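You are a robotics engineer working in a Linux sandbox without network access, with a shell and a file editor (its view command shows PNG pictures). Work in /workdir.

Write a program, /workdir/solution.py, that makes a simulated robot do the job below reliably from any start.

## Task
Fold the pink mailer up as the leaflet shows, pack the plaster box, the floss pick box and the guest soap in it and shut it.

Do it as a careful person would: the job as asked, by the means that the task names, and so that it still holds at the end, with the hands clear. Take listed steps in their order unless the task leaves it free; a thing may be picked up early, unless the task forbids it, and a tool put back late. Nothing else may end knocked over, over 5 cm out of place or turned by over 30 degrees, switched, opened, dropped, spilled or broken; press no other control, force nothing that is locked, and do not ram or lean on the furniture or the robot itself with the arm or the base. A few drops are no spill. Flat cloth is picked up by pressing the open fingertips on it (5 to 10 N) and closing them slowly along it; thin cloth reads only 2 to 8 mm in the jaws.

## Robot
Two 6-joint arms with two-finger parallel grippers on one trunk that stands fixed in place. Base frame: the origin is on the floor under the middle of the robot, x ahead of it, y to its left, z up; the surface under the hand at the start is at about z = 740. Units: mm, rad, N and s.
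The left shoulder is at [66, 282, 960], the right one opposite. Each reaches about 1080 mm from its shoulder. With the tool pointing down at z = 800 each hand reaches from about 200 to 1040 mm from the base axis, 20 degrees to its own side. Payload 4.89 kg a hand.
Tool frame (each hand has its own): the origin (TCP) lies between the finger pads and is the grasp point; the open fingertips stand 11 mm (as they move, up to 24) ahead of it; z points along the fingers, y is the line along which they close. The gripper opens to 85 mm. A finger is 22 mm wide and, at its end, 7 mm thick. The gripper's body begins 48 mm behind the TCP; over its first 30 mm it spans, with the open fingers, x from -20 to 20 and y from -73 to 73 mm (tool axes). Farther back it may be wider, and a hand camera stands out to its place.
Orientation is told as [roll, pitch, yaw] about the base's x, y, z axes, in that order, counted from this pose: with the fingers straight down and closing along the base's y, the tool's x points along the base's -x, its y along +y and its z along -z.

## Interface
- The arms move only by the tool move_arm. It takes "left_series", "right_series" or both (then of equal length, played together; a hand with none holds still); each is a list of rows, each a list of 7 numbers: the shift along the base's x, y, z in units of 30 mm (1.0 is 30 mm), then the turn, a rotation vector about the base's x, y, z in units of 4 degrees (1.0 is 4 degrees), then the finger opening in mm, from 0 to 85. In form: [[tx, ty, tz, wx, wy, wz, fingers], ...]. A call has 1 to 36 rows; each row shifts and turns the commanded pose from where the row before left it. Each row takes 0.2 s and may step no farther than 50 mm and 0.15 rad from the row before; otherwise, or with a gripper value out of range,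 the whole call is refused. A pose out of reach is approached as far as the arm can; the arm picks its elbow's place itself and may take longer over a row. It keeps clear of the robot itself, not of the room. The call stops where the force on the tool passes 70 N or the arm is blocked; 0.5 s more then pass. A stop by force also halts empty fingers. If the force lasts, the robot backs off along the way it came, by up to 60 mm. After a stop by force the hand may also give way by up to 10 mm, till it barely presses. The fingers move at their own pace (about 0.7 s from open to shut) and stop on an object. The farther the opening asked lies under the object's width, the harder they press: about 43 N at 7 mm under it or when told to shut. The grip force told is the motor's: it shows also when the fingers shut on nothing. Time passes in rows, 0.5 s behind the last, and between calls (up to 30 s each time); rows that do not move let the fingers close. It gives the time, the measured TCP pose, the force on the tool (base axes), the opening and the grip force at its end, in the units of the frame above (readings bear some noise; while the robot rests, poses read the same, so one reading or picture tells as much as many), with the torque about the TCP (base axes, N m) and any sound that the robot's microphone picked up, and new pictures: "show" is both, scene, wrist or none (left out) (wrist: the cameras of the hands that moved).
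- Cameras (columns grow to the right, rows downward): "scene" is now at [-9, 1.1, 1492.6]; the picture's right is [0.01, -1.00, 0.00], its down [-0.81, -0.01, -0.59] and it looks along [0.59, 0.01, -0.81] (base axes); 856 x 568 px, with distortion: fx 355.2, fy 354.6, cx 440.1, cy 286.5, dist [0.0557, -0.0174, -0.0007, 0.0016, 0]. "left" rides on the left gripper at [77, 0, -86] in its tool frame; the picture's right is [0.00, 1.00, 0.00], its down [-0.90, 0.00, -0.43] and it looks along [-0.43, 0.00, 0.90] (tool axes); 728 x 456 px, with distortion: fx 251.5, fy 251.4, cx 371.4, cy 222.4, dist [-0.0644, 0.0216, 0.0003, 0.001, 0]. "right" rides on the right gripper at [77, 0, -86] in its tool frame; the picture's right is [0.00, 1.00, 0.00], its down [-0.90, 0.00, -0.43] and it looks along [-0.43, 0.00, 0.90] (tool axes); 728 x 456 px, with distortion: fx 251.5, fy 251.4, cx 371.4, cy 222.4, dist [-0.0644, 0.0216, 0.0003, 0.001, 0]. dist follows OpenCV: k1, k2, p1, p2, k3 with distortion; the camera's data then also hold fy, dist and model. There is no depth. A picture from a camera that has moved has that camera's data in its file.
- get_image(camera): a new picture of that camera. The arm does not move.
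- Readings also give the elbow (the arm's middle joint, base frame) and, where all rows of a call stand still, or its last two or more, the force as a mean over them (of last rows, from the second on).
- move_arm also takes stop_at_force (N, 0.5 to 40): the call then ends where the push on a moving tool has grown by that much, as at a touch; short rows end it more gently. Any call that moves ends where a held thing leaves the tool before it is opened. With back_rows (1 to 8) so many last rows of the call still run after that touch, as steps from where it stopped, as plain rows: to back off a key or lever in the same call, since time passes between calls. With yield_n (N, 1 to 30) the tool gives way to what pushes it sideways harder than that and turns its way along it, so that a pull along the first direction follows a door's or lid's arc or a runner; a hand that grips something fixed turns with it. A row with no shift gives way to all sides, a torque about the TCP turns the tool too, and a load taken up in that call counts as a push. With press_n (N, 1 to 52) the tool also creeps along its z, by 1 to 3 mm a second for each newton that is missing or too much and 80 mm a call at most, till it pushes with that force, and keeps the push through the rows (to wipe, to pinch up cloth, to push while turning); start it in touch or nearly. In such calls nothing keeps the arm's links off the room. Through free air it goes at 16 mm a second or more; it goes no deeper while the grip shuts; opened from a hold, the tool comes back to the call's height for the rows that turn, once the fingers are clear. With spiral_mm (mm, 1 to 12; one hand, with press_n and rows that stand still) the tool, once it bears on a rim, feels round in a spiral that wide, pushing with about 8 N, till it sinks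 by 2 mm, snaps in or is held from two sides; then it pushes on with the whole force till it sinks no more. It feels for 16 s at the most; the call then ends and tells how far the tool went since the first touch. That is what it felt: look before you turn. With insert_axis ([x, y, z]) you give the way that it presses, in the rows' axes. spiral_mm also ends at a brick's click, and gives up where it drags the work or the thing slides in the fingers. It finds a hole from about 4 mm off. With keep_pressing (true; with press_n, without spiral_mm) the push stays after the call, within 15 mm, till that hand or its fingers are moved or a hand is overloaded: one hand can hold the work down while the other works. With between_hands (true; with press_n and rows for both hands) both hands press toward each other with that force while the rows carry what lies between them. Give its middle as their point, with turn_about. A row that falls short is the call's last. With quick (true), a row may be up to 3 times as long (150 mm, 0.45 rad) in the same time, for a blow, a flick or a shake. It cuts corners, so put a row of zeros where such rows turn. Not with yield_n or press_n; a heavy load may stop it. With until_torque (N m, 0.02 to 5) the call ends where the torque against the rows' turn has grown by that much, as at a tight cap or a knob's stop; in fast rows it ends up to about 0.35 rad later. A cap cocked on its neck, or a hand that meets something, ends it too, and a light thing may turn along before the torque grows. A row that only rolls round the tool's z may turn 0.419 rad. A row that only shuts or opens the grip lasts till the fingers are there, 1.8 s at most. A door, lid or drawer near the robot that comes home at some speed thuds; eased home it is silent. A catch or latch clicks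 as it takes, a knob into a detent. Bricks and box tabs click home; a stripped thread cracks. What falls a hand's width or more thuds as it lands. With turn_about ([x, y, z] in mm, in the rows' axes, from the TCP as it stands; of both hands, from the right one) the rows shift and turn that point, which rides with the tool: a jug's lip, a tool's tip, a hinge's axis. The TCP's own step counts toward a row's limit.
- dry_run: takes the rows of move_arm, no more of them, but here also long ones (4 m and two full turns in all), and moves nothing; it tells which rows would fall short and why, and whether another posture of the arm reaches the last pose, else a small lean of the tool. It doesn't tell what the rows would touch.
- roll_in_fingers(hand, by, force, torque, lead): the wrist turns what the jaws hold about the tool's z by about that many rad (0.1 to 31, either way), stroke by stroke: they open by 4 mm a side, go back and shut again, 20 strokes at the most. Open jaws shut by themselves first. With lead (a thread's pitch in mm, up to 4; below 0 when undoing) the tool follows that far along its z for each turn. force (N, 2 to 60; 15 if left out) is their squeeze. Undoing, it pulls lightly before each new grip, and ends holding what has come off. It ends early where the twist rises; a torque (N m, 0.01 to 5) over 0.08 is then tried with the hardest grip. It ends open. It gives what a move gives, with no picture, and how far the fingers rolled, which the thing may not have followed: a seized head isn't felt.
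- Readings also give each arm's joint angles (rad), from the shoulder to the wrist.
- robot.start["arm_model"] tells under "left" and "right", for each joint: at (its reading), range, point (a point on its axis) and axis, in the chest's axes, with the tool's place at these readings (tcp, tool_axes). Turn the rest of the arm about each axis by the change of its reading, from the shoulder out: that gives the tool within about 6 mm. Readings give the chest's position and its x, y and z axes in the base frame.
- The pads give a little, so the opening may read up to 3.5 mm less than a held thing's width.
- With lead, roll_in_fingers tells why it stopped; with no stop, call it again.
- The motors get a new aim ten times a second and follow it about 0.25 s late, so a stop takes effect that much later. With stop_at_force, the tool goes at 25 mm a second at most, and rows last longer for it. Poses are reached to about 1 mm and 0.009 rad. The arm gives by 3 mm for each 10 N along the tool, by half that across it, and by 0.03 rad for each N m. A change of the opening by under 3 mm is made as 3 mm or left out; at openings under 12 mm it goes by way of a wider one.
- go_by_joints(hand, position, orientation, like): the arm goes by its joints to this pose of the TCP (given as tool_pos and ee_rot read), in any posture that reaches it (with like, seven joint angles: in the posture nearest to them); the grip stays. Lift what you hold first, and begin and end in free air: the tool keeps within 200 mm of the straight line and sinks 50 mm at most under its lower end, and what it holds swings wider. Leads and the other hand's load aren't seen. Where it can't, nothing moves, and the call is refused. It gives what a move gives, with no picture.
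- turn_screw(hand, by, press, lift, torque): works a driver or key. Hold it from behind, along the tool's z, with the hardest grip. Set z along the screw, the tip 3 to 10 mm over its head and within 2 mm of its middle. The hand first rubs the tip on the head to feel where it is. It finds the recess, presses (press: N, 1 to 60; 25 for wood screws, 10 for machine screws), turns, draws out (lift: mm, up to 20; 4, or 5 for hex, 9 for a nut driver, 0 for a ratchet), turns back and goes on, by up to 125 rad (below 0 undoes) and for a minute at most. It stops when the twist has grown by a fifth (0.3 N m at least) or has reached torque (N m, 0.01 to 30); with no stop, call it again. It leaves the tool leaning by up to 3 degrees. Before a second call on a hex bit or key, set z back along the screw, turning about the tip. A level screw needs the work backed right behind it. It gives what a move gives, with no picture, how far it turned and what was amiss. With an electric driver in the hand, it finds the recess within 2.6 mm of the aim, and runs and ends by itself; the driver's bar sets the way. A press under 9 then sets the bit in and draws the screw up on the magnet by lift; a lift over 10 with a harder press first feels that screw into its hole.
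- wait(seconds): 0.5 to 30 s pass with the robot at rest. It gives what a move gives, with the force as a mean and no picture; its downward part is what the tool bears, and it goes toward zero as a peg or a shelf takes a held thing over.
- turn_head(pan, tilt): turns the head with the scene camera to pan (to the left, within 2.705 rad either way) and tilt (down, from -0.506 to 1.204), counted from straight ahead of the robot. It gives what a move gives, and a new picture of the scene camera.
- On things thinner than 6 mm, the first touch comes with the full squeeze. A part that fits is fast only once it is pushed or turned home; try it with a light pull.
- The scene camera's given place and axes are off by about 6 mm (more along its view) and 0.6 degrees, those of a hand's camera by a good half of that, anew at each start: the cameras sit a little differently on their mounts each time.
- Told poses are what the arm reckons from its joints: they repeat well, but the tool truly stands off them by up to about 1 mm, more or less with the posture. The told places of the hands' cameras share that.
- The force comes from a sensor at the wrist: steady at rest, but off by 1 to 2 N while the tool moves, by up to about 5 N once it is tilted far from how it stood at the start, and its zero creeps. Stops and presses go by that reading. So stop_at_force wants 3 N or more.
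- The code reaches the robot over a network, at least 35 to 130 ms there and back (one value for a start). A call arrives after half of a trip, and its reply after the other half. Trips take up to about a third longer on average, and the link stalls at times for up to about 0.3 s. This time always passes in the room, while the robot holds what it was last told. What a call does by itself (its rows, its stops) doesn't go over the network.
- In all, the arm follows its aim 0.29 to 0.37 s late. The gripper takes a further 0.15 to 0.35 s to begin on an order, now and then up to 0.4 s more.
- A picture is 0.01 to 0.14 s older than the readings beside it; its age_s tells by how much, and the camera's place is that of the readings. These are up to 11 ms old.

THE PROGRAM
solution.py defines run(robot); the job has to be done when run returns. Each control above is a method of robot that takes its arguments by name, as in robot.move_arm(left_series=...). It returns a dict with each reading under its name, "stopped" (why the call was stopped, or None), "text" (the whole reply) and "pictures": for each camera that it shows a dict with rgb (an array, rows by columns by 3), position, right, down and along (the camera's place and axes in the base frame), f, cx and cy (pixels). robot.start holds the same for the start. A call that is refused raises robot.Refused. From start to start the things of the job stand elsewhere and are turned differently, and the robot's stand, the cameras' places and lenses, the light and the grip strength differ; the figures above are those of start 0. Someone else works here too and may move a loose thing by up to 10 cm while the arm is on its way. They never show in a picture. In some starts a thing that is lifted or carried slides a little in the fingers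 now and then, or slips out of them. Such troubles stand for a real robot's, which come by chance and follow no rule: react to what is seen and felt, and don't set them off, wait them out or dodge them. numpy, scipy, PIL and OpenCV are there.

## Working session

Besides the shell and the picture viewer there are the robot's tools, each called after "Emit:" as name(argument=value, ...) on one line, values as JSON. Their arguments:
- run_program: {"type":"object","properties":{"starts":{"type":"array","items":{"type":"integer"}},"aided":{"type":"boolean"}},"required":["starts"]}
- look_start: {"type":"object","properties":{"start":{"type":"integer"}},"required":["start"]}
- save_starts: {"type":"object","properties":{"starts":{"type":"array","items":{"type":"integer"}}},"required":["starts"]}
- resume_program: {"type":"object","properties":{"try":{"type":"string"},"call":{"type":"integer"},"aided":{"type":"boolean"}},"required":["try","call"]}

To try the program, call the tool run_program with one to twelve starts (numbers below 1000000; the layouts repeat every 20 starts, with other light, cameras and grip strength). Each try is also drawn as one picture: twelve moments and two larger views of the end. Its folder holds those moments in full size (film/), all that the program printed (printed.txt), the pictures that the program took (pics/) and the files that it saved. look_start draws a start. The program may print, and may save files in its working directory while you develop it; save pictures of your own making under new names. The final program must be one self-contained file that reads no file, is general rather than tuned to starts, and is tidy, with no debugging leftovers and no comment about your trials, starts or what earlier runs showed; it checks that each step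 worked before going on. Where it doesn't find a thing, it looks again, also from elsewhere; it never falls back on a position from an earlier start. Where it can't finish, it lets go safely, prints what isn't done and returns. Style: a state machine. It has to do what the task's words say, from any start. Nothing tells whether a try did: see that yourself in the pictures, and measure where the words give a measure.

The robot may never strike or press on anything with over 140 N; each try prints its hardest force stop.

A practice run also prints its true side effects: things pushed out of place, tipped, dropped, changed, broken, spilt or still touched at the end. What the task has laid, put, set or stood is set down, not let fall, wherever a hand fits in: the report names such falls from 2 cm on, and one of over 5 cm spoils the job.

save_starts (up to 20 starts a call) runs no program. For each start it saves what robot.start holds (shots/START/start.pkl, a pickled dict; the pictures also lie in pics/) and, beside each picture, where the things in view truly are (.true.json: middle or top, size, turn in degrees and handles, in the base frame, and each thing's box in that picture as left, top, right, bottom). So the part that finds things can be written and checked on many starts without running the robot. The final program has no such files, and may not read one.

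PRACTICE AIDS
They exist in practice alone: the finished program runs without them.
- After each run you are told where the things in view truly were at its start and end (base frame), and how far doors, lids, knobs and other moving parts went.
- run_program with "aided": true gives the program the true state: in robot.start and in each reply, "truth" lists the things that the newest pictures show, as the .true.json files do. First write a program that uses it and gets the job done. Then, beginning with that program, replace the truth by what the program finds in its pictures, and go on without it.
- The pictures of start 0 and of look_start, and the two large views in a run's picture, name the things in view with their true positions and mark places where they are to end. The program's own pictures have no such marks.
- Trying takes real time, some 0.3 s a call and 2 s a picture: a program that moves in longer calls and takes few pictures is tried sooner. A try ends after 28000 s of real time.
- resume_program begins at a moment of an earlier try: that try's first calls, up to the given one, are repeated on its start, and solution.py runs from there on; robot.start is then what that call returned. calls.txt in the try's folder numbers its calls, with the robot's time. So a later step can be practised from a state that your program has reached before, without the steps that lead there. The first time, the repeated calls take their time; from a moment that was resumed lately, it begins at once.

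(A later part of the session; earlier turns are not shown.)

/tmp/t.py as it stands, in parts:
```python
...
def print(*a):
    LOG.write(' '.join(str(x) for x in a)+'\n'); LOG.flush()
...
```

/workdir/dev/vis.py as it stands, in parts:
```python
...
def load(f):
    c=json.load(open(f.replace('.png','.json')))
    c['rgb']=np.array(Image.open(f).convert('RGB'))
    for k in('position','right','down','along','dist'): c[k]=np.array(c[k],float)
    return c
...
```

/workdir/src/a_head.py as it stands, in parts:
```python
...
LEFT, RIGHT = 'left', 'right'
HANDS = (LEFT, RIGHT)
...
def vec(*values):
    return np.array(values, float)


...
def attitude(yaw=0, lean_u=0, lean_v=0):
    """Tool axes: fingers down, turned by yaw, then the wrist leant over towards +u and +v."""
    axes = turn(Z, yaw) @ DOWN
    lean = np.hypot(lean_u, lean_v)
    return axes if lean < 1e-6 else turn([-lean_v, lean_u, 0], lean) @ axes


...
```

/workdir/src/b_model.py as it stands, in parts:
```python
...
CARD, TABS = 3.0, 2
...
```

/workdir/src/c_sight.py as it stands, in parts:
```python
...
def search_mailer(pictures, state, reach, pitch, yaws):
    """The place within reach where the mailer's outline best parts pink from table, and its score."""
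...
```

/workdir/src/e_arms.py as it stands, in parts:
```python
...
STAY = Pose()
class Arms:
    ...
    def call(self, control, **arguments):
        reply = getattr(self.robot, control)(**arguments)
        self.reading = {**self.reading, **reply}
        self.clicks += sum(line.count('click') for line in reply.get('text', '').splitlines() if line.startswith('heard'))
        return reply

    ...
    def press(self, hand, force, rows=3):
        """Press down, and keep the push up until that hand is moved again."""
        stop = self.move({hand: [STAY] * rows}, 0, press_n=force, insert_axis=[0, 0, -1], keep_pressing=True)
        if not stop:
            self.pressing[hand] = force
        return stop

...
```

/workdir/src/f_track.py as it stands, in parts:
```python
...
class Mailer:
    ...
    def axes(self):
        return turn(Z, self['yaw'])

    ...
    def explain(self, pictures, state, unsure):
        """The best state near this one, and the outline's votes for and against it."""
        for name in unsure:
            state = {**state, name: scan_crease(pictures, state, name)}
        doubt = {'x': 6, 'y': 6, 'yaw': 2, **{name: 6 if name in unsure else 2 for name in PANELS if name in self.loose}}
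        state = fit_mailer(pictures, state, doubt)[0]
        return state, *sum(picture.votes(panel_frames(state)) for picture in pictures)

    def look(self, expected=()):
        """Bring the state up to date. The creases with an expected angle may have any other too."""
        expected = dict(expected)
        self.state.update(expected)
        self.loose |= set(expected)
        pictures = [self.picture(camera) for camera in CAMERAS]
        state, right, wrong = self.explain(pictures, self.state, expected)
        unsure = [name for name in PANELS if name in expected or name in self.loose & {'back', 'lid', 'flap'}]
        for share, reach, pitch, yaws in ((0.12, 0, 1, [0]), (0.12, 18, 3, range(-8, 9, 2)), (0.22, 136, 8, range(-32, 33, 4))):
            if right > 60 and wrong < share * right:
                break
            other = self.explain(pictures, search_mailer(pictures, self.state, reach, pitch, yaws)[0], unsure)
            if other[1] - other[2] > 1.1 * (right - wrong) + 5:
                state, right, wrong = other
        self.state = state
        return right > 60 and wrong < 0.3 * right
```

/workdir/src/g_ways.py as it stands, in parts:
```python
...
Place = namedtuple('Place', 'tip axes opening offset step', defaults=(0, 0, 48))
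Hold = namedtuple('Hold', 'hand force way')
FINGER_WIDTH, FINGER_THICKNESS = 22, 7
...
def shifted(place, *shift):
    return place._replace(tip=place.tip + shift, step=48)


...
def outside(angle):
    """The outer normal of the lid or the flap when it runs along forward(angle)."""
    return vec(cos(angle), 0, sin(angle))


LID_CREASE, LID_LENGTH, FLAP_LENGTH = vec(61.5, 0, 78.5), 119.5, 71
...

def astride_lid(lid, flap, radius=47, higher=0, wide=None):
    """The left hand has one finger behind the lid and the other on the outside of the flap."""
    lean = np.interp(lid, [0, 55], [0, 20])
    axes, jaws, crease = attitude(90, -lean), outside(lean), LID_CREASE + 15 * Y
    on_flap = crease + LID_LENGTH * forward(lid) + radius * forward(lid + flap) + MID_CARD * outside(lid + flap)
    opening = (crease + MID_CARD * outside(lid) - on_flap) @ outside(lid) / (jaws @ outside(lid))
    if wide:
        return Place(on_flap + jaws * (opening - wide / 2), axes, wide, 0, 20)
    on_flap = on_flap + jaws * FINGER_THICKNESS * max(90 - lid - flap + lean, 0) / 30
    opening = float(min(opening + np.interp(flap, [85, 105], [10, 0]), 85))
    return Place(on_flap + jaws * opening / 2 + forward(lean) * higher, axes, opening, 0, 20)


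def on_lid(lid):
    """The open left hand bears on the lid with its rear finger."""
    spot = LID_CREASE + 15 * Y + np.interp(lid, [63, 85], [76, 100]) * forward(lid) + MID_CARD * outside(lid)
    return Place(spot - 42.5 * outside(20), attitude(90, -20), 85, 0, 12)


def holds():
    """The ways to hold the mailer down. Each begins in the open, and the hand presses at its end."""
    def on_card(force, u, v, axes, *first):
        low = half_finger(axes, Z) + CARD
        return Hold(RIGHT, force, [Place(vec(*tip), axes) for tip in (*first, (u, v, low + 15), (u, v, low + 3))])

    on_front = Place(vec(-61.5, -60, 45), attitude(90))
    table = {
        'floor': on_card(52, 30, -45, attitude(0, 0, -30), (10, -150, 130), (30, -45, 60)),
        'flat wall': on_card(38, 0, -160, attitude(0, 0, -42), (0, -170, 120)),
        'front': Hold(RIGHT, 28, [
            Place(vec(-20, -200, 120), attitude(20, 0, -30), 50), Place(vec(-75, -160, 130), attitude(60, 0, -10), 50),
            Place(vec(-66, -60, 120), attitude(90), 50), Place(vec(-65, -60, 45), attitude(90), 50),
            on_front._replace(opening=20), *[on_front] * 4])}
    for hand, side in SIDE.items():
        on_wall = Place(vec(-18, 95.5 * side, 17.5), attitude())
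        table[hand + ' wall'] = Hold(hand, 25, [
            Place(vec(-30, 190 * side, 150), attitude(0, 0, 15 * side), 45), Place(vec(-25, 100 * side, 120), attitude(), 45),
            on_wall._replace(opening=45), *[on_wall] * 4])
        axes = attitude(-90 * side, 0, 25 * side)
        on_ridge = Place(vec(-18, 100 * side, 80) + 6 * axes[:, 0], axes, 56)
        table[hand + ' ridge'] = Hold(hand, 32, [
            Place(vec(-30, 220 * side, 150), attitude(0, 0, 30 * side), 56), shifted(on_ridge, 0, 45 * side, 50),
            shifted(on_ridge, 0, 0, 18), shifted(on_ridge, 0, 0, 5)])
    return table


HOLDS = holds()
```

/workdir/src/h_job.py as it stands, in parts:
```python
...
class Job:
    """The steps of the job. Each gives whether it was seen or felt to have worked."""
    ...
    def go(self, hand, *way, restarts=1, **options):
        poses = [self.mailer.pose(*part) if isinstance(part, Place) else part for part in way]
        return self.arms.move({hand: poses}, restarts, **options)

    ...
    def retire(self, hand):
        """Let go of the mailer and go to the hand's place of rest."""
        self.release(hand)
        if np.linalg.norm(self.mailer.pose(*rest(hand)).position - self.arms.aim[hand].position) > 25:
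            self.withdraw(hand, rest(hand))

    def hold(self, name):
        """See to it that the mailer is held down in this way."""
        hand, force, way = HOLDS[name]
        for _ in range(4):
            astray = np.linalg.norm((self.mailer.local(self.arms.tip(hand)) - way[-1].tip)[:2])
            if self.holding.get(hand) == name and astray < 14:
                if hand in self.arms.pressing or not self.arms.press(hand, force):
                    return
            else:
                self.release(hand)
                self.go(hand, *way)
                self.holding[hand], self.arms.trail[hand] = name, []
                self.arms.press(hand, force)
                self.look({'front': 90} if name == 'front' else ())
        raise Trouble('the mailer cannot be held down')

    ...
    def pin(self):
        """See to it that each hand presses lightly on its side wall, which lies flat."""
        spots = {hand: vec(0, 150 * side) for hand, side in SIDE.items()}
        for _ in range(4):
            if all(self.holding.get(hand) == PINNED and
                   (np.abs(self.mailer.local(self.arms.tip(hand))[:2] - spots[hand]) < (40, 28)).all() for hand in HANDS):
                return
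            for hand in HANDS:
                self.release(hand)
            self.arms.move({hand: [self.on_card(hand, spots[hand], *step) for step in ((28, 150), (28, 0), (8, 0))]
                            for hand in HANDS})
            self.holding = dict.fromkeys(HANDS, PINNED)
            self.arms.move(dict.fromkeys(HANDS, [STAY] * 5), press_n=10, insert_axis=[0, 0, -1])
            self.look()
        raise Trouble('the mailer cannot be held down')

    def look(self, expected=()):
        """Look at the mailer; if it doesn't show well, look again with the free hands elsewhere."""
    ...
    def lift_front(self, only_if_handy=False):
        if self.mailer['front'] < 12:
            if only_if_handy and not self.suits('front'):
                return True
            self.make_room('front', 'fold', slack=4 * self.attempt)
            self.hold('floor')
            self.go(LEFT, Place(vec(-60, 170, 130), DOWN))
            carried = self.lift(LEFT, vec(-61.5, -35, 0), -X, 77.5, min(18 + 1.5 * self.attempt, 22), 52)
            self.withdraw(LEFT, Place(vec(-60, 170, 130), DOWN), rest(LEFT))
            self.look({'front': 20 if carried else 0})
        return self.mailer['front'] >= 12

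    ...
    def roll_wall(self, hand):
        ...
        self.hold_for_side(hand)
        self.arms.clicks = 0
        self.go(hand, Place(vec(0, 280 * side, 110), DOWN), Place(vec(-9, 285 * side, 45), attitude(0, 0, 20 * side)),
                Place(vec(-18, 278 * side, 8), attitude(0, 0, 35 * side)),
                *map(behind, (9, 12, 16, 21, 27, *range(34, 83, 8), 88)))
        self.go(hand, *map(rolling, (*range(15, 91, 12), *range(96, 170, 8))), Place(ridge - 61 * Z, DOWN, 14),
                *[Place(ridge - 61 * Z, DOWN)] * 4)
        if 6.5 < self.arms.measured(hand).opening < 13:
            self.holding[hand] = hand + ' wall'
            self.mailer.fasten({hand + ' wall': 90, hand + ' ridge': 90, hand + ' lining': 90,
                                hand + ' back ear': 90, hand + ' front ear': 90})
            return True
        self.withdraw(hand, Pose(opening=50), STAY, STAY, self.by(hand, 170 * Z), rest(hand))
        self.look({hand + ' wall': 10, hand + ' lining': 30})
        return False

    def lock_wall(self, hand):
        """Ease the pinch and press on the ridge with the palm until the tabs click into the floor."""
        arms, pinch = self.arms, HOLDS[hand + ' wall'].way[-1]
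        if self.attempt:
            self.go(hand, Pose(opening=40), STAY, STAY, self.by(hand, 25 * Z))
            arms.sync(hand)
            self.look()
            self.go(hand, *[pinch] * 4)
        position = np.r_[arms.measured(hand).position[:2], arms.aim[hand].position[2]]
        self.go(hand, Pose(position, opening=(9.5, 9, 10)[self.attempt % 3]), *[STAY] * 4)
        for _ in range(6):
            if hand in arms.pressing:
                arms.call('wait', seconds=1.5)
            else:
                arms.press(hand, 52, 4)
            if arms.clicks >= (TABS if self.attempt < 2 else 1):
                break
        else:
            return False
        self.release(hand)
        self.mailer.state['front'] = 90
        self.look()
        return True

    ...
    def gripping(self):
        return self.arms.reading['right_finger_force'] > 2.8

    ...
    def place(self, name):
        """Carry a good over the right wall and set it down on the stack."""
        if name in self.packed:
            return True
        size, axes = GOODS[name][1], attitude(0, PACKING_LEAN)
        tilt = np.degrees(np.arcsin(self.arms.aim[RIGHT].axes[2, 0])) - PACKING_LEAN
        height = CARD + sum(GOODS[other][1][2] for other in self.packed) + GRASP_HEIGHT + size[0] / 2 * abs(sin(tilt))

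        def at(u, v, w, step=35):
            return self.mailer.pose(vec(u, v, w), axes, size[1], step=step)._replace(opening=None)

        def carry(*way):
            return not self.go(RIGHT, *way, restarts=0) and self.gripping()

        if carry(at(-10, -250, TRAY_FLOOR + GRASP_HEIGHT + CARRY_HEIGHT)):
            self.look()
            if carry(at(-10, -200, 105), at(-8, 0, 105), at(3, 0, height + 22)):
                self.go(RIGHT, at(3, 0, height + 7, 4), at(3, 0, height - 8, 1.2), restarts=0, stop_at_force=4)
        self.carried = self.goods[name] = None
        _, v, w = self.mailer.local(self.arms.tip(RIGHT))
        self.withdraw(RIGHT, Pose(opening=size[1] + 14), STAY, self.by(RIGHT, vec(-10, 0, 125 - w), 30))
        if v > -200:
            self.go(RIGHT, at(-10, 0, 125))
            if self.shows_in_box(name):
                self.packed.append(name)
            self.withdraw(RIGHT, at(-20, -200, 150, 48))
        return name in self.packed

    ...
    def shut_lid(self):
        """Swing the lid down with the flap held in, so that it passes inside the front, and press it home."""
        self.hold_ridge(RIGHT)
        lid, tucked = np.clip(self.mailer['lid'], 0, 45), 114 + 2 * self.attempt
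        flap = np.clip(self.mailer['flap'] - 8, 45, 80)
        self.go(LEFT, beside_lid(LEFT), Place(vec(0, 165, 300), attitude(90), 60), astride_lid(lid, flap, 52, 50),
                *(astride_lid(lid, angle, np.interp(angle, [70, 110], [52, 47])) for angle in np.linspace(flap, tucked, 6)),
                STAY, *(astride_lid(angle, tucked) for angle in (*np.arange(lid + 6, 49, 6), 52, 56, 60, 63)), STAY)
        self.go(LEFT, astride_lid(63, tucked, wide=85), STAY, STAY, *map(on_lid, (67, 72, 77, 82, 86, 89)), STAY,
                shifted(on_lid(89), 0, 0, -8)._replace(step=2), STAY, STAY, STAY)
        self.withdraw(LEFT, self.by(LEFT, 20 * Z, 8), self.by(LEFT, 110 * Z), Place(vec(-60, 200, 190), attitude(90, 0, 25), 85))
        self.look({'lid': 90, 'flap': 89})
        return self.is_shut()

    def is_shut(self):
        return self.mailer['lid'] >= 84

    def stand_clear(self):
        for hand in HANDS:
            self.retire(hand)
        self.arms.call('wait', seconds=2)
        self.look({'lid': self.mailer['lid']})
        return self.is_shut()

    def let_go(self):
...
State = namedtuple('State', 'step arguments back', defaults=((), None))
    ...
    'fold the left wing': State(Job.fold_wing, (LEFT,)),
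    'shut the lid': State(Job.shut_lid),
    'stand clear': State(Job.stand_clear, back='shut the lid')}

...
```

```bash
cd /workdir && for s in 14 22 23 28 18; do echo == $s; awk '/^shut the lid/{p=1} /^stand/{p=0} p' runs/022_start$s/verbose.txt | cut -c1-190; done
```

```text
== 14
shut the lid t=460
    285 t=469 m34  l[-21.1  16.   98.6] e[-1.1  0.9  2. ] F[-1.5  1.1  4.1] o62.4/3  
    286 t=473 m18  l[-78.6  15.5  61. ] e[-0.3  0.5  1.8] F[1.  1.9 3.6] o85.3/2  
    287 t=476 m10  l[-60.2 201.1 191. ] e[-0.2  1.2  1. ] F[-0.8  0.4  0.2] o84.8/0  
  #290 M524,247,-1.0 e[-1.  1. -0.] lid=78(91) flap=98(88) rri=90(82) rli=90(98) 867/44 0.5s  
  FAILED
shut the lid (again 1) t=476
    291 t=484 m32  l[-18.5  15.9  97. ] e[0.3 0.9 0.7] F[ 0.7  1.1 -0.1] o61.1/0  
    292 t=488 m18  l[-78.2  15.7  61.3] e[0.2 0.7 2.1] F[1.8 1.4 2.1] o85.3/0  
    293 t=491 m10  l[-59.7 200.6 191.5] e[0.2 0.7 1.4] F[-0.7  0.2  0.3] o85.3/0  
  #296 M524,247,-1.0 lid=89(91) flap=89(88) rri=90(82) 857/61 0.5s  
== 22
shut the lid t=389
    232 t=398 m35  l[-20.1  15.2  97.6] e[-0.3  0.2  1.1] F[-0.7  0.7  2.8] o61.6/4  
    233 t=400 m18  l[-45.2  15.   95.3] e[33.1  0.1 36.1] F[ 0.7 -0.7  1.8] o85.2/0 in row 5 (right hand): the held thing left the tool 
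    234 t=403 m14  l[-79.   14.7  61.7] e[-0.7 -0.3  2.5] F[-1.3  0.3  4.8] o85.2/0  
    235 t=406 m10  l[-60.5 200.3 190.2] e[-0.5  0.3  0.2] F[-0.9 -1.1 -1.6] o85.2/0  
  #238 M422,260,1.6 e[-0.7  0.1 -0.4] lid=79(91) flap=81(88) rri=90(82) rli=90(98) 274/647 391/450 559/341 841/79 3.7s  
  FAILED
shut the lid (again 1) t=406
    239 t=411 m2  r[  10.  -116.5  120.2] e[  0.8  -0.3 -25.2] F[-0.8  0.9 -0.1] o56.0/0  
    240 t=414 m12  r[ -30.3 -219.4  149.7] e[-0.2  0.5 -0.3] F[-1.1  1.6  0.6] o56.0/0  
    241 t=418 m15  r[ -18.8 -105.2   82.1] e[-0.7  0.4 -0.4] F[-0.7  1.2  0.7] o56.0/0  
    242 t=419 m3 press,inser,keep_ r[ -17.9 -104.6   75.7] e[ 0.3  0.8 -7.3] F[-3.7  0.5 23.3] o58.0/6  
  #245 M423,260,1.6 lid=79(91) flap=80(88) rri=90(82) 814/81 0.2s  
    246 t=427 m31  l[-18.8  14.5  97.1] e[-0.  -0.5  0.8] F[-0.6  0.   0.1] o61.2/0  
    247 t=429 m18  l[-41.2  15.   94.1] e[37.2 -0.1 34.9] F[0.3 0.1 0.1] o85.2/0 in row 5 (right hand): the held thing left the tool 
    248 t=431 m14  l[-62.4  15.3  89.9] e[16.   0.2 30.7] F[-0.2  0.6  0.2] o85.2/0  
    249 t=433 m10  l[-44.6 199.8 221.4] e[15.4 -0.2 31.4] F[-1.6 -1.1 -1.9] o85.2/0  
  #252 M416,271,7.7 lid=88(91) flap=83(88) rri=90(81) rli=90(98) 902/38 0.5s  
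== 23
shut the lid t=448
    270 t=458 m35  l[-21.4  14.5  97.1] e[-1.4 -0.6  0.5] F[-0.5  0.4  3.1] o62.4/1  
    271 t=462 m18  l[-78.5  14.3  65.5] e[-0.3 -0.7  6.1] F[ 0.7  1.9 16.5] o85.5/0  
    272 t=465 m10  l[-60.6 199.8 190.4] e[-0.7 -0.2  0.4] F[ 0.1 -0.7  0.9] o85.2/0  
  #275 M482,231,-2.0 e[-0.5  0.4  0. ] lid=55(50) flap=49(53) lri=90(82) lli=90(97) 785/50 0.5s  
  FAILED
shut the lid (again 1) t=465
    276 t=473 m32  l[-19.1  14.2  97.5] e[-0.3 -0.9  1.2] F[-2.9  1.1  2.8] o61.2/2  
    277 t=477 m18  l[-78.7  13.8  60.7] e[-0.4 -1.3  1.4] F[1.1 0.  2.5] o85.2/0  
    278 t=480 m10  l[-59.9 199.5 191.4] e[ 0.  -0.5  1.4] F[ 0.7 -0.3  1.2] o85.2/0  
  #281 M482,232,-1.7 e[0.  0.5 0.3] lid=96(91) flap=89(89) lri=90(82) lli=90(98) 846/46 0.5s  
== 28
shut the lid t=473
    277 t=483 m35  l[-19.7  14.8  97.5] e[ 0.1 -0.2  1.4] F[1.  0.6 3.6] o60.0/4  
    278 t=487 m18  l[-77.3  14.6  65.9] e[ 0.8 -0.3  6.5] F[-0.2  1.8 16.3] o85.6/2  
    279 t=490 m10  l[-59.8 200.3 190.8] e[0.2 0.3 0.8] F[1.4 1.4 0. ] o85.2/0  
  #282 M501,232,-2.0 e[-1.2 -0.2  0. ] lid=55(51) flap=50(54) rri=90(81) rli=90(98) 785/30 0.5s  
  FAILED
shut the lid (again 1) t=490
    283 t=498 m32  l[-19.4  13.8  97.3] e[-0.4 -1.1  1. ] F[-2.2 -0.5  2. ] o61.6/2  
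    284 t=502 m18  l[-77.4  13.8  60.7] e[ 0.9 -1.2  1.4] F[-0.7  0.7  2.1] o85.2/0  
    285 t=505 m10  l[-59.8 199.6 191.2] e[ 0.1 -0.4  1.2] F[ 1.7  0.5 -0.1] o85.2/0  
  #288 M501,232,-1.9 e[-0.8 -0.3  0.1] lid=97(92) flap=89(88) rri=90(81) 817/32 0.5s  
== 18
shut the lid t=413
    243 t=421 m35  l[-21.2  15.1  98.3] e[-1.2  0.1  1.6] F[-2.7  0.2  5.3] o62.4/3  
    244 t=426 m18  l[-79.4  14.7  61.2] e[-1.1 -0.3  1.9] F[-1.   0.1  4.4] o85.3/1  
    245 t=428 m10  l[-60.4 200.1 191.1] e[-0.5  0.1  1.1] F[-0.6  0.7  0.4] o85.3/0  
  #248 M501,249,6.3 e[-1.2  0.4  0.3] lid=75(91) flap=89(88) 266/616 468/455 453/346 703/33 3.8s  FIX lid
```

```bash
cd /workdir && for d in runs/022_*; do python3 - $d <<'E'
import sys,re,pickle
d=sys.argv[1]; L=open(d+'/verbose.txt').read().split('\n')
T=pickle.load(open(d+'/looks.pkl','rb'))['looks'][-1]['truth']
out=d[-7:]
for i,l in enumerate(L):
    if 'click' in l:
        h=re.search(r' ([lr])\[',l)[1]; m=re.findall(r'[lr]\[([^]]*)\] e\[[^]]*\] F\[([^]]*)\] o(\S+)',l)[-1]
        k=i
        while 'm5' not in L[k]: k-=1
        out+=' | %s z%s F%s o%s(%s) %s ridge %.0f'%(h,m[0].split()[2],m[1].split()[2],m[2],re.search(r' o(\S+)',L[k])[1],'lost' if 'held' in l else '    ',T[('left' if h=='l' else 'right')+' ridge'])
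print(out)
E
done; for s in 18 22 29 12; do echo == $s; awk '/^fold the left wing/{p=1} /^end/{p=0} p' runs/022_start$s/verbose.txt | grep -E "press|#|m2  r|m1  r|w0" | cut -c1-190; done
```

```text
start12 | l z42.9 F26. o3.3/27(9.6/2)      ridge 85 | r z7.1 F30.7 o9.9/4(9.6/3)      ridge 87
start14 | l z6.8 F37.3 o9.9/0(10.4/2)      ridge 90 | r z7.5 F29.8 o9.6/10(9.6/9)      ridge 82
start18 | l z6.3 F41.6 o9.6/3(9.1/11)      ridge 91 | r z6.4 F43.4 o10.4/4(9.6/7)      ridge 92
start19 | l z6.4 F44.8 o9.7/2(10.4/4)      ridge 88 | r z6.8 F31.8 o9.7/4(9.4/3)      ridge 88
start21 | l z6.6 F36.2 o9.6/1(10.4/3)      ridge 89 | r z6.3 F32.1 o10.0/4(9.6/2)      ridge 88
start22 | l z6.7 F38.1 o10.0/0(10.8/2)      ridge 91 | r z7.9 F3.6 o12.4/0(9.6/8) lost ridge 81
start23 | l z7.9 F1.1 o12.3/0(9.3/9) lost ridge 82 | r z6.5 F31.1 o9.9/4(9.3/2)      ridge 89
start24 | l z6.8 F32.1 o9.7/7(9.7/7)      ridge 94 | r z7.1 F30.7 o10.0/4(9.2/1)      ridge 88
start26 | l z6.6 F38.4 o9.7/1(10.1/2)      ridge 89 | r z6.4 F27.9 o10.1/4(10.1/3)      ridge 86
start27 | l z8.3 F-1.5 o10.1/2(10.8/4) lost ridge 92 | r z6.8 F4.1 o10.8/3(9.1/13) lost ridge 92
start28 | l z6.6 F36.8 o9.6/3(9.6/3)      ridge 89 | r z7.3 F31.6 o9.2/10(9.6/9)      ridge 81
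start29 | l z8.4 F-0.7 o12.3/0(9.6/6) lost ridge 78 | r z6.8 F40.6 o10.5/5(10.8/4)      ridge 91
== 18
    230 t=393 m3 press,inser,keep_ r[ -17.5 -104.9   74.9] e[ 0.5  0.2 -7.7] F[-3.3 -3.  18.8] o55.9/6  
  #233 M538,243,0.0 e[-0.5 -0.4  0. ] lid=5(-0) 621/66 0.2s  
  #242 M537,250,2.5 e[0.7 1.1 0.5] lwi=95(94) 809/38 0.3s  
  #248 M501,249,6.3 e[-1.2  0.4  0.3] lid=75(91) flap=89(88) 266/616 468/455 453/346 703/33 3.8s  FIX lid
    250 t=436 m2  r[   8.7 -114.3  119.9] e[  0.2  -0.4 -24.7] F[-0.5 -1.  -0.4] o55.9/0  
    252 t=440 m2  r[  19.9 -219.7  170.5] e[-0.   0.3  0.5] F[-1.  -0.9 -0.3] o0.0/35  
    253 t=443 w0 secon l[ 20.1 220.5 170.8] e[0.1 0.5 0.8] F[-0.6  0.7  0.4] o0.0/35 | r[  19.6 -219.7  170.3] e[-0.3  0.3  0.3] F[-1.2 -1.  -0.3] o0.0/35  
  #256 M502,249,6.4 lid=96(91) 1080/24 0.4s  
== 22
    220 t=371 m3 press,inser,keep_ r[ -18.8 -104.7   74.8] e[-0.9  0.5 -8. ] F[-3.4 -2.2 22.3] o56.8/7  
  #223 M464,246,-6.3 e[-0.3 -0.5 -0.3] lid=4(-1) rri=90(82) rli=90(98) 759/60 0.2s  
  #231 M462,249,-5.2 e[-0.1 -0.1 -0.2] lwi=92(93) rri=90(82) rli=90(98) 890/33 0.4s  
  #238 M422,260,1.6 e[-0.7  0.1 -0.4] lid=79(91) flap=81(88) rri=90(82) rli=90(98) 274/647 391/450 559/341 841/79 3.7s  
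    239 t=411 m2  r[  10.  -116.5  120.2] e[  0.8  -0.3 -25.2] F[-0.8  0.9 -0.1] o56.0/0  
    242 t=419 m3 press,inser,keep_ r[ -17.9 -104.6   75.7] e[ 0.3  0.8 -7.3] F[-3.7  0.5 23.3] o58.0/6  
  #245 M423,260,1.6 lid=79(91) flap=80(88) rri=90(82) 814/81 0.2s  
  #252 M416,271,7.7 lid=88(91) flap=83(88) rri=90(81) rli=90(98) 902/38 0.5s  
    254 t=438 m2  r[ -25.3 -114.8  120.7] e[ -1.2  -0.5 -24.5] F[-0.5  1.5  0.2] o56.4/0  
    256 t=442 m2  r[  20.8 -220.6  170.2] e[ 0.8 -0.7  0.2] F[-1.3  1.4  0.4] o0.0/27  
    257 t=445 w0 secon l[ 20.7 220.1 169.5] e[ 0.6  0.1 -0.4] F[-2.5 -0.5 -2.4] o0.0/25 | r[  20.8 -220.6  170.1] e[ 0.8 -0.7  0.1] F[-1.4  1.5  0.3] o0.0/27  
  #260 M416,271,7.9 lid=95(91) flap=83(88) rri=90(81) rli=90(98) 1520/11 0.4s  
== 29
    222 t=381 m1  r[ -18.8 -105.6   83. ] e[-0.8 -0.1  0.6] F[-0.2 -1.3  1.3] o56.1/0  
    223 t=383 m3 press,inser,keep_ r[ -18.1 -105.2   77.6] e[-0.1 -0.  -5.3] F[-2.6 -0.8 23.2] o57.3/7  
  #226 M477,234,-1.5 e[-0.6 -0.1 -0.5] lid=4(-1) lri=90(78) lli=90(101) 703/32 0.2s  
  #233 M475,235,-0.5 e[-0.7  0.4 -0.5] lwi=90(91) lri=90(78) lli=90(101) 917/26 0.4s  
  #239 M475,236,0.6 e[ 0.1  1.  -0.4] lid=87(91) flap=91(88) lri=90(78) lli=90(101) 930/34 0.5s  
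    241 t=418 m1  r[ -22.  -103.9  104.7] e[ -0.9  -0.8 -15.4] F[-0.4 -1.   0. ] o56.1/0 in row 1 (right hand): the held thing left the tool 
    242 t=419 m1  r[ -21.3 -102.9  120. ] e[-0.2  0.2 -0.1] F[-1.2 -1.7  0.6] o56.1/0  
    244 t=424 m2  r[  20.4 -220.5  170.1] e[ 0.4 -0.5  0.1] F[-0.6 -1.   0.3] o0.0/20  
    245 t=427 w0 secon l[ 21.2 220.7 170.2] e[1.1 0.8 0.1] F[ 0.   0.3 -1.4] o0.0/24 | r[  20.4 -220.5  170.1] e[ 0.4 -0.5  0.1] F[-0.8 -1.   0.1] o0.0/20  
  #248 M475,235,0.7 lid=104(91) lri=90(78) lli=90(101) 1344/10 0.4s  
== 12
    245 t=424 m3 press,inser,keep_ r[ -15.8 -103.5   75.9] e[ 2.2  1.9 -7.3] F[-2.6 -1.2 23.5] o58.7/7  
  #248 M496,240,0.8 e[-0.8  0.4  0.8] lid=5(-1) lri=90(85) 759/79 0.2s  
  #256 M497,240,0.6 e[-0.1  0.4  0.6] lwi=89(90) lri=90(85) 889/45 0.4s  
  #262 M497,241,0.9 e[-0.4  0.7 -0.1] lid=90(91) flap=90(88) lri=90(85) 844/57 0.5s  
    264 t=460 m1  r[ -16.7 -105.5  105.2] e[ -0.7  -0.6 -14.7] F[ 0.6 -0.3 -0.4] o56.4/0 in row 1 (right hand): the held thing left the tool 
    265 t=462 m1  r[ -15.6 -104.7  119.7] e[ 0.5  0.2 -0.2] F[ 0.4 -0.2 -0.3] o56.4/0  
    267 t=468 m2  r[  18.5 -220.6  171.2] e[-1.5 -0.5  1.2] F[ 0.5 -0.3  0.1] o0.0/25  
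    268 t=470 w0 secon l[ 19.7 218.5 170.3] e[-0.3 -1.4  0.2] F[-0.1  0.4 -0.9] o0.0/17 | r[  18.8 -220.6  170.9] e[-1.2 -0.5  0.9] F[ 0.4  0.2 -0.1] o0.0/25  
  #271 M497,240,0.7 lid=106(91) lri=90(85) 1377/12 0.4s  FIX lid
```

```bash
cd /workdir && for s in 14 23 28 12 19; do echo == $s; awk '/^lift the flap/{p=1} /^raise the back/{p=0} p' runs/022_start$s/verbose.txt | awk '/stop_/{q=1} /#/{if(q)print; q=0} q' | cut -c1-110 | sed 's/  */ /g'; done | head -120
```

```text
== 14
 31 t=36 m13 stop_ l[346.4 -35. -0.3] e[0.4 0.1 4.7] F[0. 0.7 0.3] o0.0/31 in row 11 (left hand): change
 32 t=39 m10 l[340.4 -34.7 0.6] e[2.2 0.3 0.4] F[ 6.8 0.9 -0.3] o0.0/30 
 33 t=40 m4 l[340.3 -34.6 0.4] e[4.7 0.3 1. ] F[13.9 0.7 0.2] o0.0/31 
 34 t=44 m16 l[303.6 -35.1 56.8] e[-0.1 -0.1 -0.5] F[ 0. 1. -0.4] o0.0/32 
 35 t=46 m6 l[346.1 -34.9 120.1] e[-0. 0.2 0.1] F[-0.5 0.6 -0.8] o0.0/32 
 36 t=49 m7 l[150.1 200.2 150.2] e[-0.1 0.2 0.2] F[-0.6 0.8 0.3] o0.0/32 
 #39 M514,246,2.2 e[0.2 0.6 0.2] flap=5 765/55 0.3s 
 41 t=55 m13 stop_ l[346.4 -34.8 -0.3] e[0.5 0.3 4.7] F[-0.7 0.9 1. ] o0.0/31 in row 11 (left hand): cha
 42 t=57 m9 l[339.4 -34.7 0.5] e[1.3 0.1 0.3] F[ 4.7 -1.2 -0.1] o0.0/31 
 43 t=59 m4 l[339.1 -34.8 2.7] e[4.7 0. 2.5] F[14.9 -1.8 0.9] o0.0/31 
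 44 t=63 m16 l[304.2 -34.5 59. ] e[1.6 0.4 0.9] F[ 3.9 -0.6 1.5] o0.0/31 
 45 t=64 m6 l[345.8 -35.2 119.9] e[-0.2 -0.1 -0.1] F[-0.1 0.2 -0.6] o0.0/32 
 46 t=67 m7 l[149.6 199.5 150. ] e[-0.4 -0.4 -0. ] F[-0.8 1. 0.6] o0.0/31 
 #49 M514,246,2.3 e[0.2 0.8 0.3] flap=27 763/54 0.3s 
== 23
 31 t=39 m13 stop_ l[346.1 -33.8 -1.2] e[0.2 1.2 3.8] F[-0.1 -0. 2. ] o0.0/26 in row 11 (left hand): cha
 32 t=42 m9 l[339.8 -33.9 -0.1] e[ 2. -0.1 0.6] F[ 8.9 0.8 -0.5] o0.0/26 
 33 t=43 m3 l[339.8 -33.8 -0.7] e[3.7 0. 0.9] F[11.7 0.4 0.1] o0.0/25 
 34 t=47 m16 l[302.8 -34.4 56.2] e[-0.5 -0.5 -0.1] F[1.2 0.4 0. ] o0.0/26 
 35 t=49 m6 l[345.7 -35.5 120.1] e[-0.2 -0.5 0.1] F[ 0.1 0.8 -0.3] o0.0/26 
 36 t=52 m7 l[149.3 198.2 150.6] e[-0.6 -1.8 0.6] F[ 0.3 -0.3 -0.4] o0.0/26 
 #39 M480,227,-3.3 e[1.3 0.8 0.7] flap=5 845/52 0.3s 
 41 t=58 m13 stop_ l[345.9 -36.9 -1.2] e[-0.1 -1.9 3.8] F[0.2 0.3 1.4] o0.0/25 in row 12 (left hand): cha
 42 t=60 m9 l[338.5 -35.9 -0.4] e[1.1 1. 0.3] F[2.7 1. 0.4] o0.0/26 
 43 t=62 m4 l[338.2 -36.1 0.6] e[4.5 0.8 1.3] F[14.7 -0.3 1.8] o0.0/26 
 44 t=66 m16 l[302.6 -35.5 57.3] e[0.9 1.3 0.1] F[4.9 2. 1.2] o0.0/26 
 45 t=68 m6 l[346. -34.8 119.3] e[ 0.1 0.3 -0.7] F[ 0.2 -0.1 -0.4] o0.0/25 
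 46 t=70 m7 l[150.3 200.8 150. ] e[ 0.4 0.9 -0.1] F[ 0.4 -0.7 -0.8] o0.0/26 
 #49 M480,227,-3.3 e[1.5 0.1 0.7] flap=27 822/42 0.3s 
 52 t=76 m13 stop_ l[-155.2 -34.4 -0.8] e[0.8 0.6 4.2] F[0.4 0. 2.2] o0.0/25 in row 8 (left hand): chan
 53 t=79 m10 l[-150.1 -33.7 -0.2] e[-3.2 0.7 0.1] F[-6.7 2.1 1. ] o0.0/26 
 54 t=81 m5 l[-148.3 -33.5 -0.4] e[-5.2 0.9 -0.1] F[-12. 1.8 1.5] o0.0/26 
 55 t=82 m4 l[-148.2 -33.6 -0.4] e[-7.5 0.8 -0.1] F[-16.3 4. 3.9] o0.0/26 
 56 t=86 m14 l[-117.6 -34.1 57. ] e[-0.8 0.3 -0.2] F[-0.1 0.6 -0.1] o0.0/26 
 57 t=88 m6 l[-157.6 -35.2 120.3] e[-1.5 -0.2 0.3] F[ 0.2 0.6 -0.3] o0.0/26 
 58 t=90 m9 l[ 19.6 220.2 170.5] e[-0.4 0.2 0.5] F[ 0.1 -0.4 -0.8] o0.0/26 
 #61 M484,227,-3.4 e[0.9 0.5 0.6] front=0(0) 864/59 0.3s 
 64 t=97 m13 stop_ l[-155.7 -34.9 -0.6] e[0.3 0.1 4.4] F[ 0.6 0.4 -0.1] o0.0/25 in row 10 (left hand): 
 65 t=100 m10 l[-150. -34.8 -0.6] e[-2.7 0. -0.5] F[-3.7 1.5 0.4] o0.0/26 
 66 t=101 m5 l[-149.9 -34.8 -0.6] e[-6.3 0.1 -0.5] F[-14. 1.1 3.5] o0.0/26 
 67 t=103 m4 l[-149.8 -34.7 -0.3] e[-8.2 0.2 -0.2] F[-19.5 0.7 4.8] o0.0/26 
 68 t=106 m14 l[-122.8 -34.9 58.7] e[-4.2 -0. 1.3] F[-10.6 2.4 7.2] o0.0/26 
 69 t=108 m6 l[-157.7 -34.7 119.7] e[-1.7 0.3 -0.3] F[-0.3 0.8 0.1] o0.0/26 
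 70 t=111 m9 l[ 19.5 220.5 170. ] e[-0.3 0.5 0. ] F[ 0.1 -0.5 -0.4] o0.0/25 
 #73 M484,228,-3.4 e[0.1 0.9 0.6] front=20(21) 847/74 0.3s 
== 28
 31 t=39 m13 stop_ l[348. -35.5 -0.2] e[ 1.9 -0.4 4.8] F[0.2 0.3 1.1] o0.0/24 in row 10 (left hand): cha
 32 t=42 m9 l[340.1 -35.4 -0.2] e[ 0.6 0.2 -0.5] F[ 3. -0.2 0.1] o0.0/32 
 33 t=43 m4 l[340.2 -35. 2.2] e[4.4 0.5 1.9] F[15.1 -1.1 0.2] o0.0/32 
 34 t=47 m16 l[303.5 -35.3 57.6] e[-0.1 0.2 -0.6] F[ 0.4 -0.5 -0.1] o0.0/24 
 35 t=49 m6 l[346. -35. 119.2] e[-0. 0.1 -0.8] F[ 0.2 -0.1 -0.4] o0.0/24 
 36 t=52 m7 l[149.7 200.2 149.7] e[-0.3 0.2 -0.3] F[1.7 0.4 0. ] o0.0/24 
 #39 M510,115,-2.4 e[ 0.9 -0.3 0.6] flap=5 852/48 0.3s 
 41 t=58 m13 stop_ l[346.6 -35.4 -0.2] e[ 0.6 -0.3 4.8] F[0.6 0.2 1.1] o0.0/25 in row 10 (left hand): cha
 42 t=60 m9 l[339.2 -34.6 0.2] e[ 1. 0.8 -0.1] F[ 2.7 -0.3 -0.2] o0.0/32 
 43 t=62 m4 l[338.9 -34.5 2.1] e[4. 1. 1.8] F[11.9 -0.4 0.6] o0.0/32 
 44 t=66 m16 l[304.1 -34.8 59. ] e[1.6 0.6 0.8] F[4.6 0.4 1.2] o0.0/32 
 45 t=68 m6 l[345.9 -35.1 119.5] e[-0.2 0. -0.5] F[ 0.1 -0.3 0. ] o0.0/24 
 46 t=70 m7 l[149.7 200.5 149.4] e[-0.3 0.5 -0.6] F[ 1.4 -0.2 0.4] o0.0/24 
 #49 M510,115,-2.3 e[0.3 0. 0.7] flap=27 836/39 0.3s 
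 52 t=77 m13 stop_ l[-156.6 -34.4 -0.2] e[-0.5 0.6 4.8] F[ 0.7 -0.1 2.2] o0.0/24 in row 8 (left hand)
 53 t=80 m10 l[-150. -33.8 -0. ] e[-1.7 0.7 -0.3] F[-7.7 -1.5 0.5] o0.0/32 
 54 t=82 m5 l[-149.9 -33.8 0.1] e[-5.4 0.7 -0.2] F[-15.9 0.6 3.2] o0.0/32 
 55 t=85 m14 l[-118.4 -34.6 57.8] e[ 0.1 -0.1 -0. ] F[-0.1 0.3 0. ] o0.0/24 
 56 t=88 m6 l[-156.8 -34.6 119.7] e[-0.8 0.4 -0.3] F[-0.1 -0.1 0. ] o0.0/24 
 57 t=90 m9 l[ 20. 221.1 170.9] e[-0. 1.1 0.9] F[ 2.1 -0. 0.2] o0.0/24 
 #60 M512,115,-2.6 e[-0. 0.1 0.4] front=-0(-0) 885/53 0.3s 
 63 t=97 m13 stop_ l[-155.2 -35.1 -0.1] e[ 0.8 -0.1 4.9] F[0.1 0.2 0.1] o0.0/24 in row 9 (left hand): c
 64 t=100 m9 l[-149.8 -34.4 0.2] e[-2.9 0.8 -0.2] F[-6.7 -0.4 0.4] o0.0/32 
 65 t=101 m4 l[-149.7 -34.3 0.3] e[-6.6 0.8 -0.1] F[-15.3 0.8 2.7] o0.0/32 
 66 t=103 m3 l[-149.4 -34.5 0.3] e[-7.9 0.6 -0.1] F[-20. 1.5 4.1] o0.0/31 
 67 t=106 m14 l[-122. -33.9 58.9] e[-3.8 1.1 1. ] F[-9. 3.2 5.6] o0.0/32 
 68 t=108 m6 l[-157.4 -34.1 119.5] e[-1.4 1. -0.5] F[ 0.4 -0.4 -1. ] o0.0/24 
 69 t=111 m9 l[ 18.7 219.9 169.9] e[-1.2 -0. -0.1] F[ 1.8 0.5 -0.6] o0.0/25 
 #72 M513,115,-2.8 e[-0. 0.2 0.2] front=20(21) 862/56 0.3s 
== 12
 38 t=48 m13 stop_ l[346.6 -35. -0.5] e[ 0.6 -0.1 4.5] F[-0.4 0. -0.1] o0.0/26 in row 11 (left hand): 
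 39 t=51 m10 l[340.4 -34.8 0.2] e[2. 0.3 0.2] F[ 8.4 0. -0.3] o0.0/22 
 40 t=52 m3 l[340.4 -34.6 1.4] e[3.7 0.5 1.4] F[11. -0.5 -0.5] o0.0/22 
 41 t=56 m16 l[306. -34.7 61.4] e[2. 0.4 3.5] F[ 6.3 -0.4 4.9] o0.0/22 
 42 t=58 m6 l[345.8 -34.2 120. ] e[-0.2 0.8 -0. ] F[-0.2 -0.1 -0.8] o0.0/25 
 43 t=60 m7 l[149.8 200.7 150.3] e[-0.5 0.8 0.3] F[-0.1 -0.3 -1.1] o0.0/26 
 #46 M492,243,3.4 e[-0.2 0. 0.4] flap=27 852/49 0.3s 
 49 t=67 m13 stop_ l[-155.5 -34.4 -0. ] e[0.5 0.6 5. ] F[-0.4 -0.3 0.2] o0.0/26 in row 10 (left hand): 
 50 t=70 m9 l[-149.9 -33.9 -0.1] e[-2.8 0.5 -0.6] F[-6.2 0.5 0.2] o0.0/22 
 51 t=71 m4 l[-147.8 -34.1 -0.3] e[-4.5 0.2 -0.8] F[-12.2 0.9 1.6] o0.0/22 
 52 t=73 m4 l[-146.2 -34. -0.1] e[-5.6 0.3 -0.6] F[-14.6 1.8 2.8] o0.0/22 
 53 t=74 m3 l[-146.2 -34. -0.1] e[-7. 0.3 -0.6] F[-19.4 1.3 3.6] o0.0/22 
 54 t=78 m14 l[-118.7 -34. 59.4] e[-3.8 0.3 1.4] F[-10.3 1.8 6.5] o0.0/22 
 55 t=80 m6 l[-156.8 -34.6 119.8] e[-0.9 0.4 -0.2] F[-0.3 0.3 -0.6] o0.0/25 
 56 t=82 m9 l[ 19.3 220.1 170.3] e[-0.7 0.1 0.3] F[-0.5 -0.2 -0.9] o0.0/26 
 #59 M496,244,3.2 e[-0.5 0.7 0.2] front=20(22) 896/56 0.3s 
== 19
 27 t=38 m13 stop_ l[346.5 -35.2 -0.8] e[ 0.5 -0.1 4.2] F[-0.1 0.1 0.5] o0.0/23 in row 13 (left hand): 
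 28 t=40 m10 l[341. -35. 1.] e[2.7 0.2 1.3] F[12.3 -1.6 -0.5] o0.0/18 
 29 t=44 m16 l[306.8 -35. 61.4] e[1.8 0.3 3.2] F[6.3 0.2 4.4] o0.0/18 
 30 t=46 m6 l[345.8 -34.8 120.2] e[-0.2 0.4 0.2] F[ 0.5 0.6 -0.8] o0.0/23 
 31 t=49 m7 l[149.9 199.6 150.7] e[-0.1 -0.4 0.7] F[-0.2 1.2 0.2] o0.0/23 
 #34 M514,283,0.4 e[0.4 0.6 0.4] flap=26 817/51 0.3s 
 37 t=58 m13 stop_ l[-156.3 -34.3 -0.7] e[-0.4 0.7 4.3] F[-0.2 0.4 2.1] o0.0/22 in row 10 (left hand
 38 t=60 m9 l[-149.2 -34.5 -0.1] e[-1.3 -0.2 0.1] F[-2.8 -0.2 -0.1] o0.0/18 
 39 t=62 m4 l[-148.1 -34.1 -0.5] e[-4. 0.2 -0.3] F[-11.9 -0.7 1.2] o0.0/18 
 40 t=63 m4 l[-145.9 -34.3 -0.6] e[-4.5 0. -0.4] F[-13. 1.1 1.9] o0.0/18 
 41 t=65 m4 l[-144.4 -34.1 -0.6] e[-5.2 0.2 -0.4] F[-15.9 1.4 2.8] o0.0/18 
 42 t=66 m3 l[-144.4 -34.1 -0.5] e[-6.1 0.2 -0.3] F[-17.9 1.6 3.2] o0.0/18 
 43 t=70 m14 l[-115.9 -34.4 59.8] e[-2.7 -0.1 2.5] F[-11.2 1.8 8.1] o0.0/18 
 44 t=72 m6 l[-156.5 -35.6 120.6] e[-0.6 -0.5 0.6] F[ 0.4 0.4 -0.6] o0.0/23 
 45 t=74 m9 l[ 19.6 219.4 170.8] e[-0.4 -0.5 0.7] F[-1. 1. 0.2] o0.0/22 
 #48 M519,283,0.0 e[0.2 0.7 0. ] front=19(22) 867/55 0.3s 
```

```bash
cd /workdir && python3 - <<'E'
def sub(f,a,b):
    s=open(f).read(); assert s.count(a)==1,(f,a,s.count(a)); open(f,'w').write(s.replace(a,b))
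h,g='src/h_job.py','src/g_ways.py'
sub(h,"min(18 + 1.5 * self.attempt, 22)","min(19.5 + self.attempt, 22)")
sub(h,"""            self.holding[hand] = hand + ' wall'
""","""            self.holding[hand], self.arms.trail[hand] = hand + ' wall', []
""")
sub(h,"""opening=(9.5, 9, 10)[self.attempt % 3]), *[STAY] * 4)
        for _ in range(6):
            if hand in arms.pressing:
                arms.call('wait', seconds=1.5)
            else:
                arms.press(hand, 52, 4)
            if arms.clicks >= (TABS if self.attempt < 2 else 1):
                break
        else:
            return False
""","""opening=(9.2, 9, 9.6)[self.attempt % 3]), *[STAY] * 4)
        for _ in range(5):
            if not arms.press(hand, 52, 4):
                arms.call('wait', seconds=2)
                break
        if arms.clicks < (TABS if self.attempt < 2 else 1):
            return False
""")
# holds
sub(g,"Hold = namedtuple('Hold', 'hand force way')","Hold = namedtuple('Hold', 'hand force way leeway', defaults=(14,))")
sub(h,"hand, force, way = HOLDS[name]","hand, force, way, leeway = HOLDS[name]")
sub(h,"astray < 14:","astray < leeway:")
sub(g,"""attitude(-90 * side, 0, 25 * side)
        on_ridge = Place(vec(-18, 100 * side, 80) + 6 * axes[:, 0], axes, 56)""","""attitude(-90 * side, 0, 20 * side)
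        on_ridge = Place(vec(-18, 100 * side, 80) + 3.5 * axes[:, 0], axes, 56)""")
sub(g,"shifted(on_ridge, 0, 0, 5)])","shifted(on_ridge, 0, 0, 5)], 6)")
# lid
sub(g,"def astride_lid(lid, flap, radius=47, higher=0, wide=None):","def astride_lid(lid, flap, radius=47, higher=0):")
sub(g,"""    if wide:
        return Place(on_flap + jaws * (opening - wide / 2), axes, wide, 0, 20)
""","")
sub(g,"""def on_lid(lid):""","""def off_flap(astride):
    \"\"\"The hand opens so that its rear finger never gives way to the lid, and the flap springs free.\"\"\"
    return [Place(astride.tip - outside(20) * (3 + (opening - astride.opening) / 2), astride.axes, opening)
            for opening in np.linspace(astride.opening, 85, 5)]


def on_lid(lid):""")
sub(h,"""        self.go(LEFT, astride_lid(63, tucked, wide=85), STAY, STAY, *map(on_lid, (67, 72, 77, 82, 86, 89)), STAY,
""","""        self.go(LEFT, *off_flap(astride_lid(63, tucked)), STAY, *map(on_lid, (68, 72, 77, 82, 86, 89)), STAY,
""")
sub(h,"""        self.look({'lid': 90, 'flap': 89})
        return self.is_shut()

    def is_shut(self):
        return self.mailer['lid'] >= 84

    def stand_clear(self):
        for hand in HANDS:
            self.retire(hand)
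        self.arms.call('wait', seconds=2)
        self.look({'lid': self.mailer['lid']})
        return self.is_shut()
""","""        for hand in HANDS:
            self.retire(hand)
        self.arms.call('wait', seconds=2)
        self.look({'lid': 90, 'flap': 89})
        return self.mailer['lid'] >= 84
""")
sub(h,"""    'shut the lid': State(Job.shut_lid),
    'stand clear': State(Job.stand_clear, back='shut the lid')}""","""    'shut the lid': State(Job.shut_lid)}""")
sub(h,"""            if carry(at(-10, -200, 105), at(-8, 0, 105), at(3, 0, height + 22)):
                self.go(RIGHT, at(3, 0, height + 7, 4), at(3, 0, height - 8, 1.2), restarts=0, stop_at_force=4)
""","""            if carry(at(-10, -200, 105), at(-8, 0, 105), STAY) and carry(at(3, 0, height + 22, 5), stop_at_force=7):
                carry(at(3, 0, height + 7, 4), at(3, 0, height - 8, 1.2), stop_at_force=4)
""")
sub(h,"""        def carry(*way):
            return not self.go(RIGHT, *way, restarts=0) and self.gripping()""","""        def carry(*way, **options):
            return not self.go(RIGHT, *way, restarts=0, **options) and self.gripping()""")
sub('src/f_track.py',"""            other = self.explain(pictures, search_mailer(pictures, self.state, reach, pitch, yaws)[0], unsure)
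""","""            other = self.explain(pictures, search_mailer(pictures, self.state, reach, pitch, yaws)[0], unsure)
            other = self.explain(pictures, other[0], unsure)
""")
E
python3 - <<'E'
import glob
exec(''.join(open(f).read() for f in sorted(glob.glob('/workdir/src/*.py'))))
np.set_printoptions(precision=1,suppress=True)
a=astride_lid(63,114)
for p in [a,*off_flap(a),on_lid(68),on_lid(72)]:
    j=outside(20); rear=p.tip+j*p.opening/2; front=p.tip-j*p.opening/2
    d=rear-LID_CREASE; print(rear,front,round(p.opening,1),'lid angle %.1f'%np.degrees(np.arctan2(-d[0],d[2])+np.arcsin(1.5/np.hypot(d[0],d[2]))))
E
sed -n '/def place/,/shutting/p' src/h_job.py
```

```text
[  8.9  15.  107. ] [-48.9  15.   85.9] 61.6 lid angle 63.0
[  6.1  15.  105.9] [-51.8  15.   84.9] 61.6 lid angle 65.0
[  6.1  15.  105.9] [-57.3  15.   82.9] 67.4 lid angle 65.0
[  6.1  15.  105.9] [-62.7  15.   80.9] 73.3 lid angle 65.0
[  6.1  15.  105.9] [-68.2  15.   78.9] 79.1 lid angle 65.0
[  6.1  15.  105.9] [-73.7  15.   76.9] 85.0 lid angle 65.0
[-13.5  15.  110.4] [-93.3  15.   81.3] 85 lid angle 68.0
[-19.7  15.  106.4] [-99.5  15.   77.4] 85 lid angle 72.0
    def place(self, name):
        """Carry a good over the right wall and set it down on the stack."""
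        if name in self.packed:
            return True
        size, axes = GOODS[name][1], attitude(0, PACKING_LEAN)
        tilt = np.degrees(np.arcsin(self.arms.aim[RIGHT].axes[2, 0])) - PACKING_LEAN
        height = CARD + sum(GOODS[other][1][2] for other in self.packed) + GRASP_HEIGHT + size[0] / 2 * abs(sin(tilt))

        def at(u, v, w, step=35):
            return self.mailer.pose(vec(u, v, w), axes, size[1], step=step)._replace(opening=None)

        def carry(*way, **options):
            return not self.go(RIGHT, *way, restarts=0, **options) and self.gripping()

        if carry(at(-10, -250, TRAY_FLOOR + GRASP_HEIGHT + CARRY_HEIGHT)):
            self.look()
            if carry(at(-10, -200, 105), at(-8, 0, 105), STAY) and carry(at(3, 0, height + 22, 5), stop_at_force=7):
                carry(at(3, 0, height + 7, 4), at(3, 0, height - 8, 1.2), stop_at_force=4)
        self.carried = self.goods[name] = None
        _, v, w = self.mailer.local(self.arms.tip(RIGHT))
        self.withdraw(RIGHT, Pose(opening=size[1] + 14), STAY, self.by(RIGHT, vec(-10, 0, 125 - w), 30))
        if v > -200:
            self.go(RIGHT, at(-10, 0, 125))
            if self.shows_in_box(name):
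                self.packed.append(name)
            self.withdraw(RIGHT, at(-20, -200, 150, 48))
        return name in self.packed

    # -------- shutting
```

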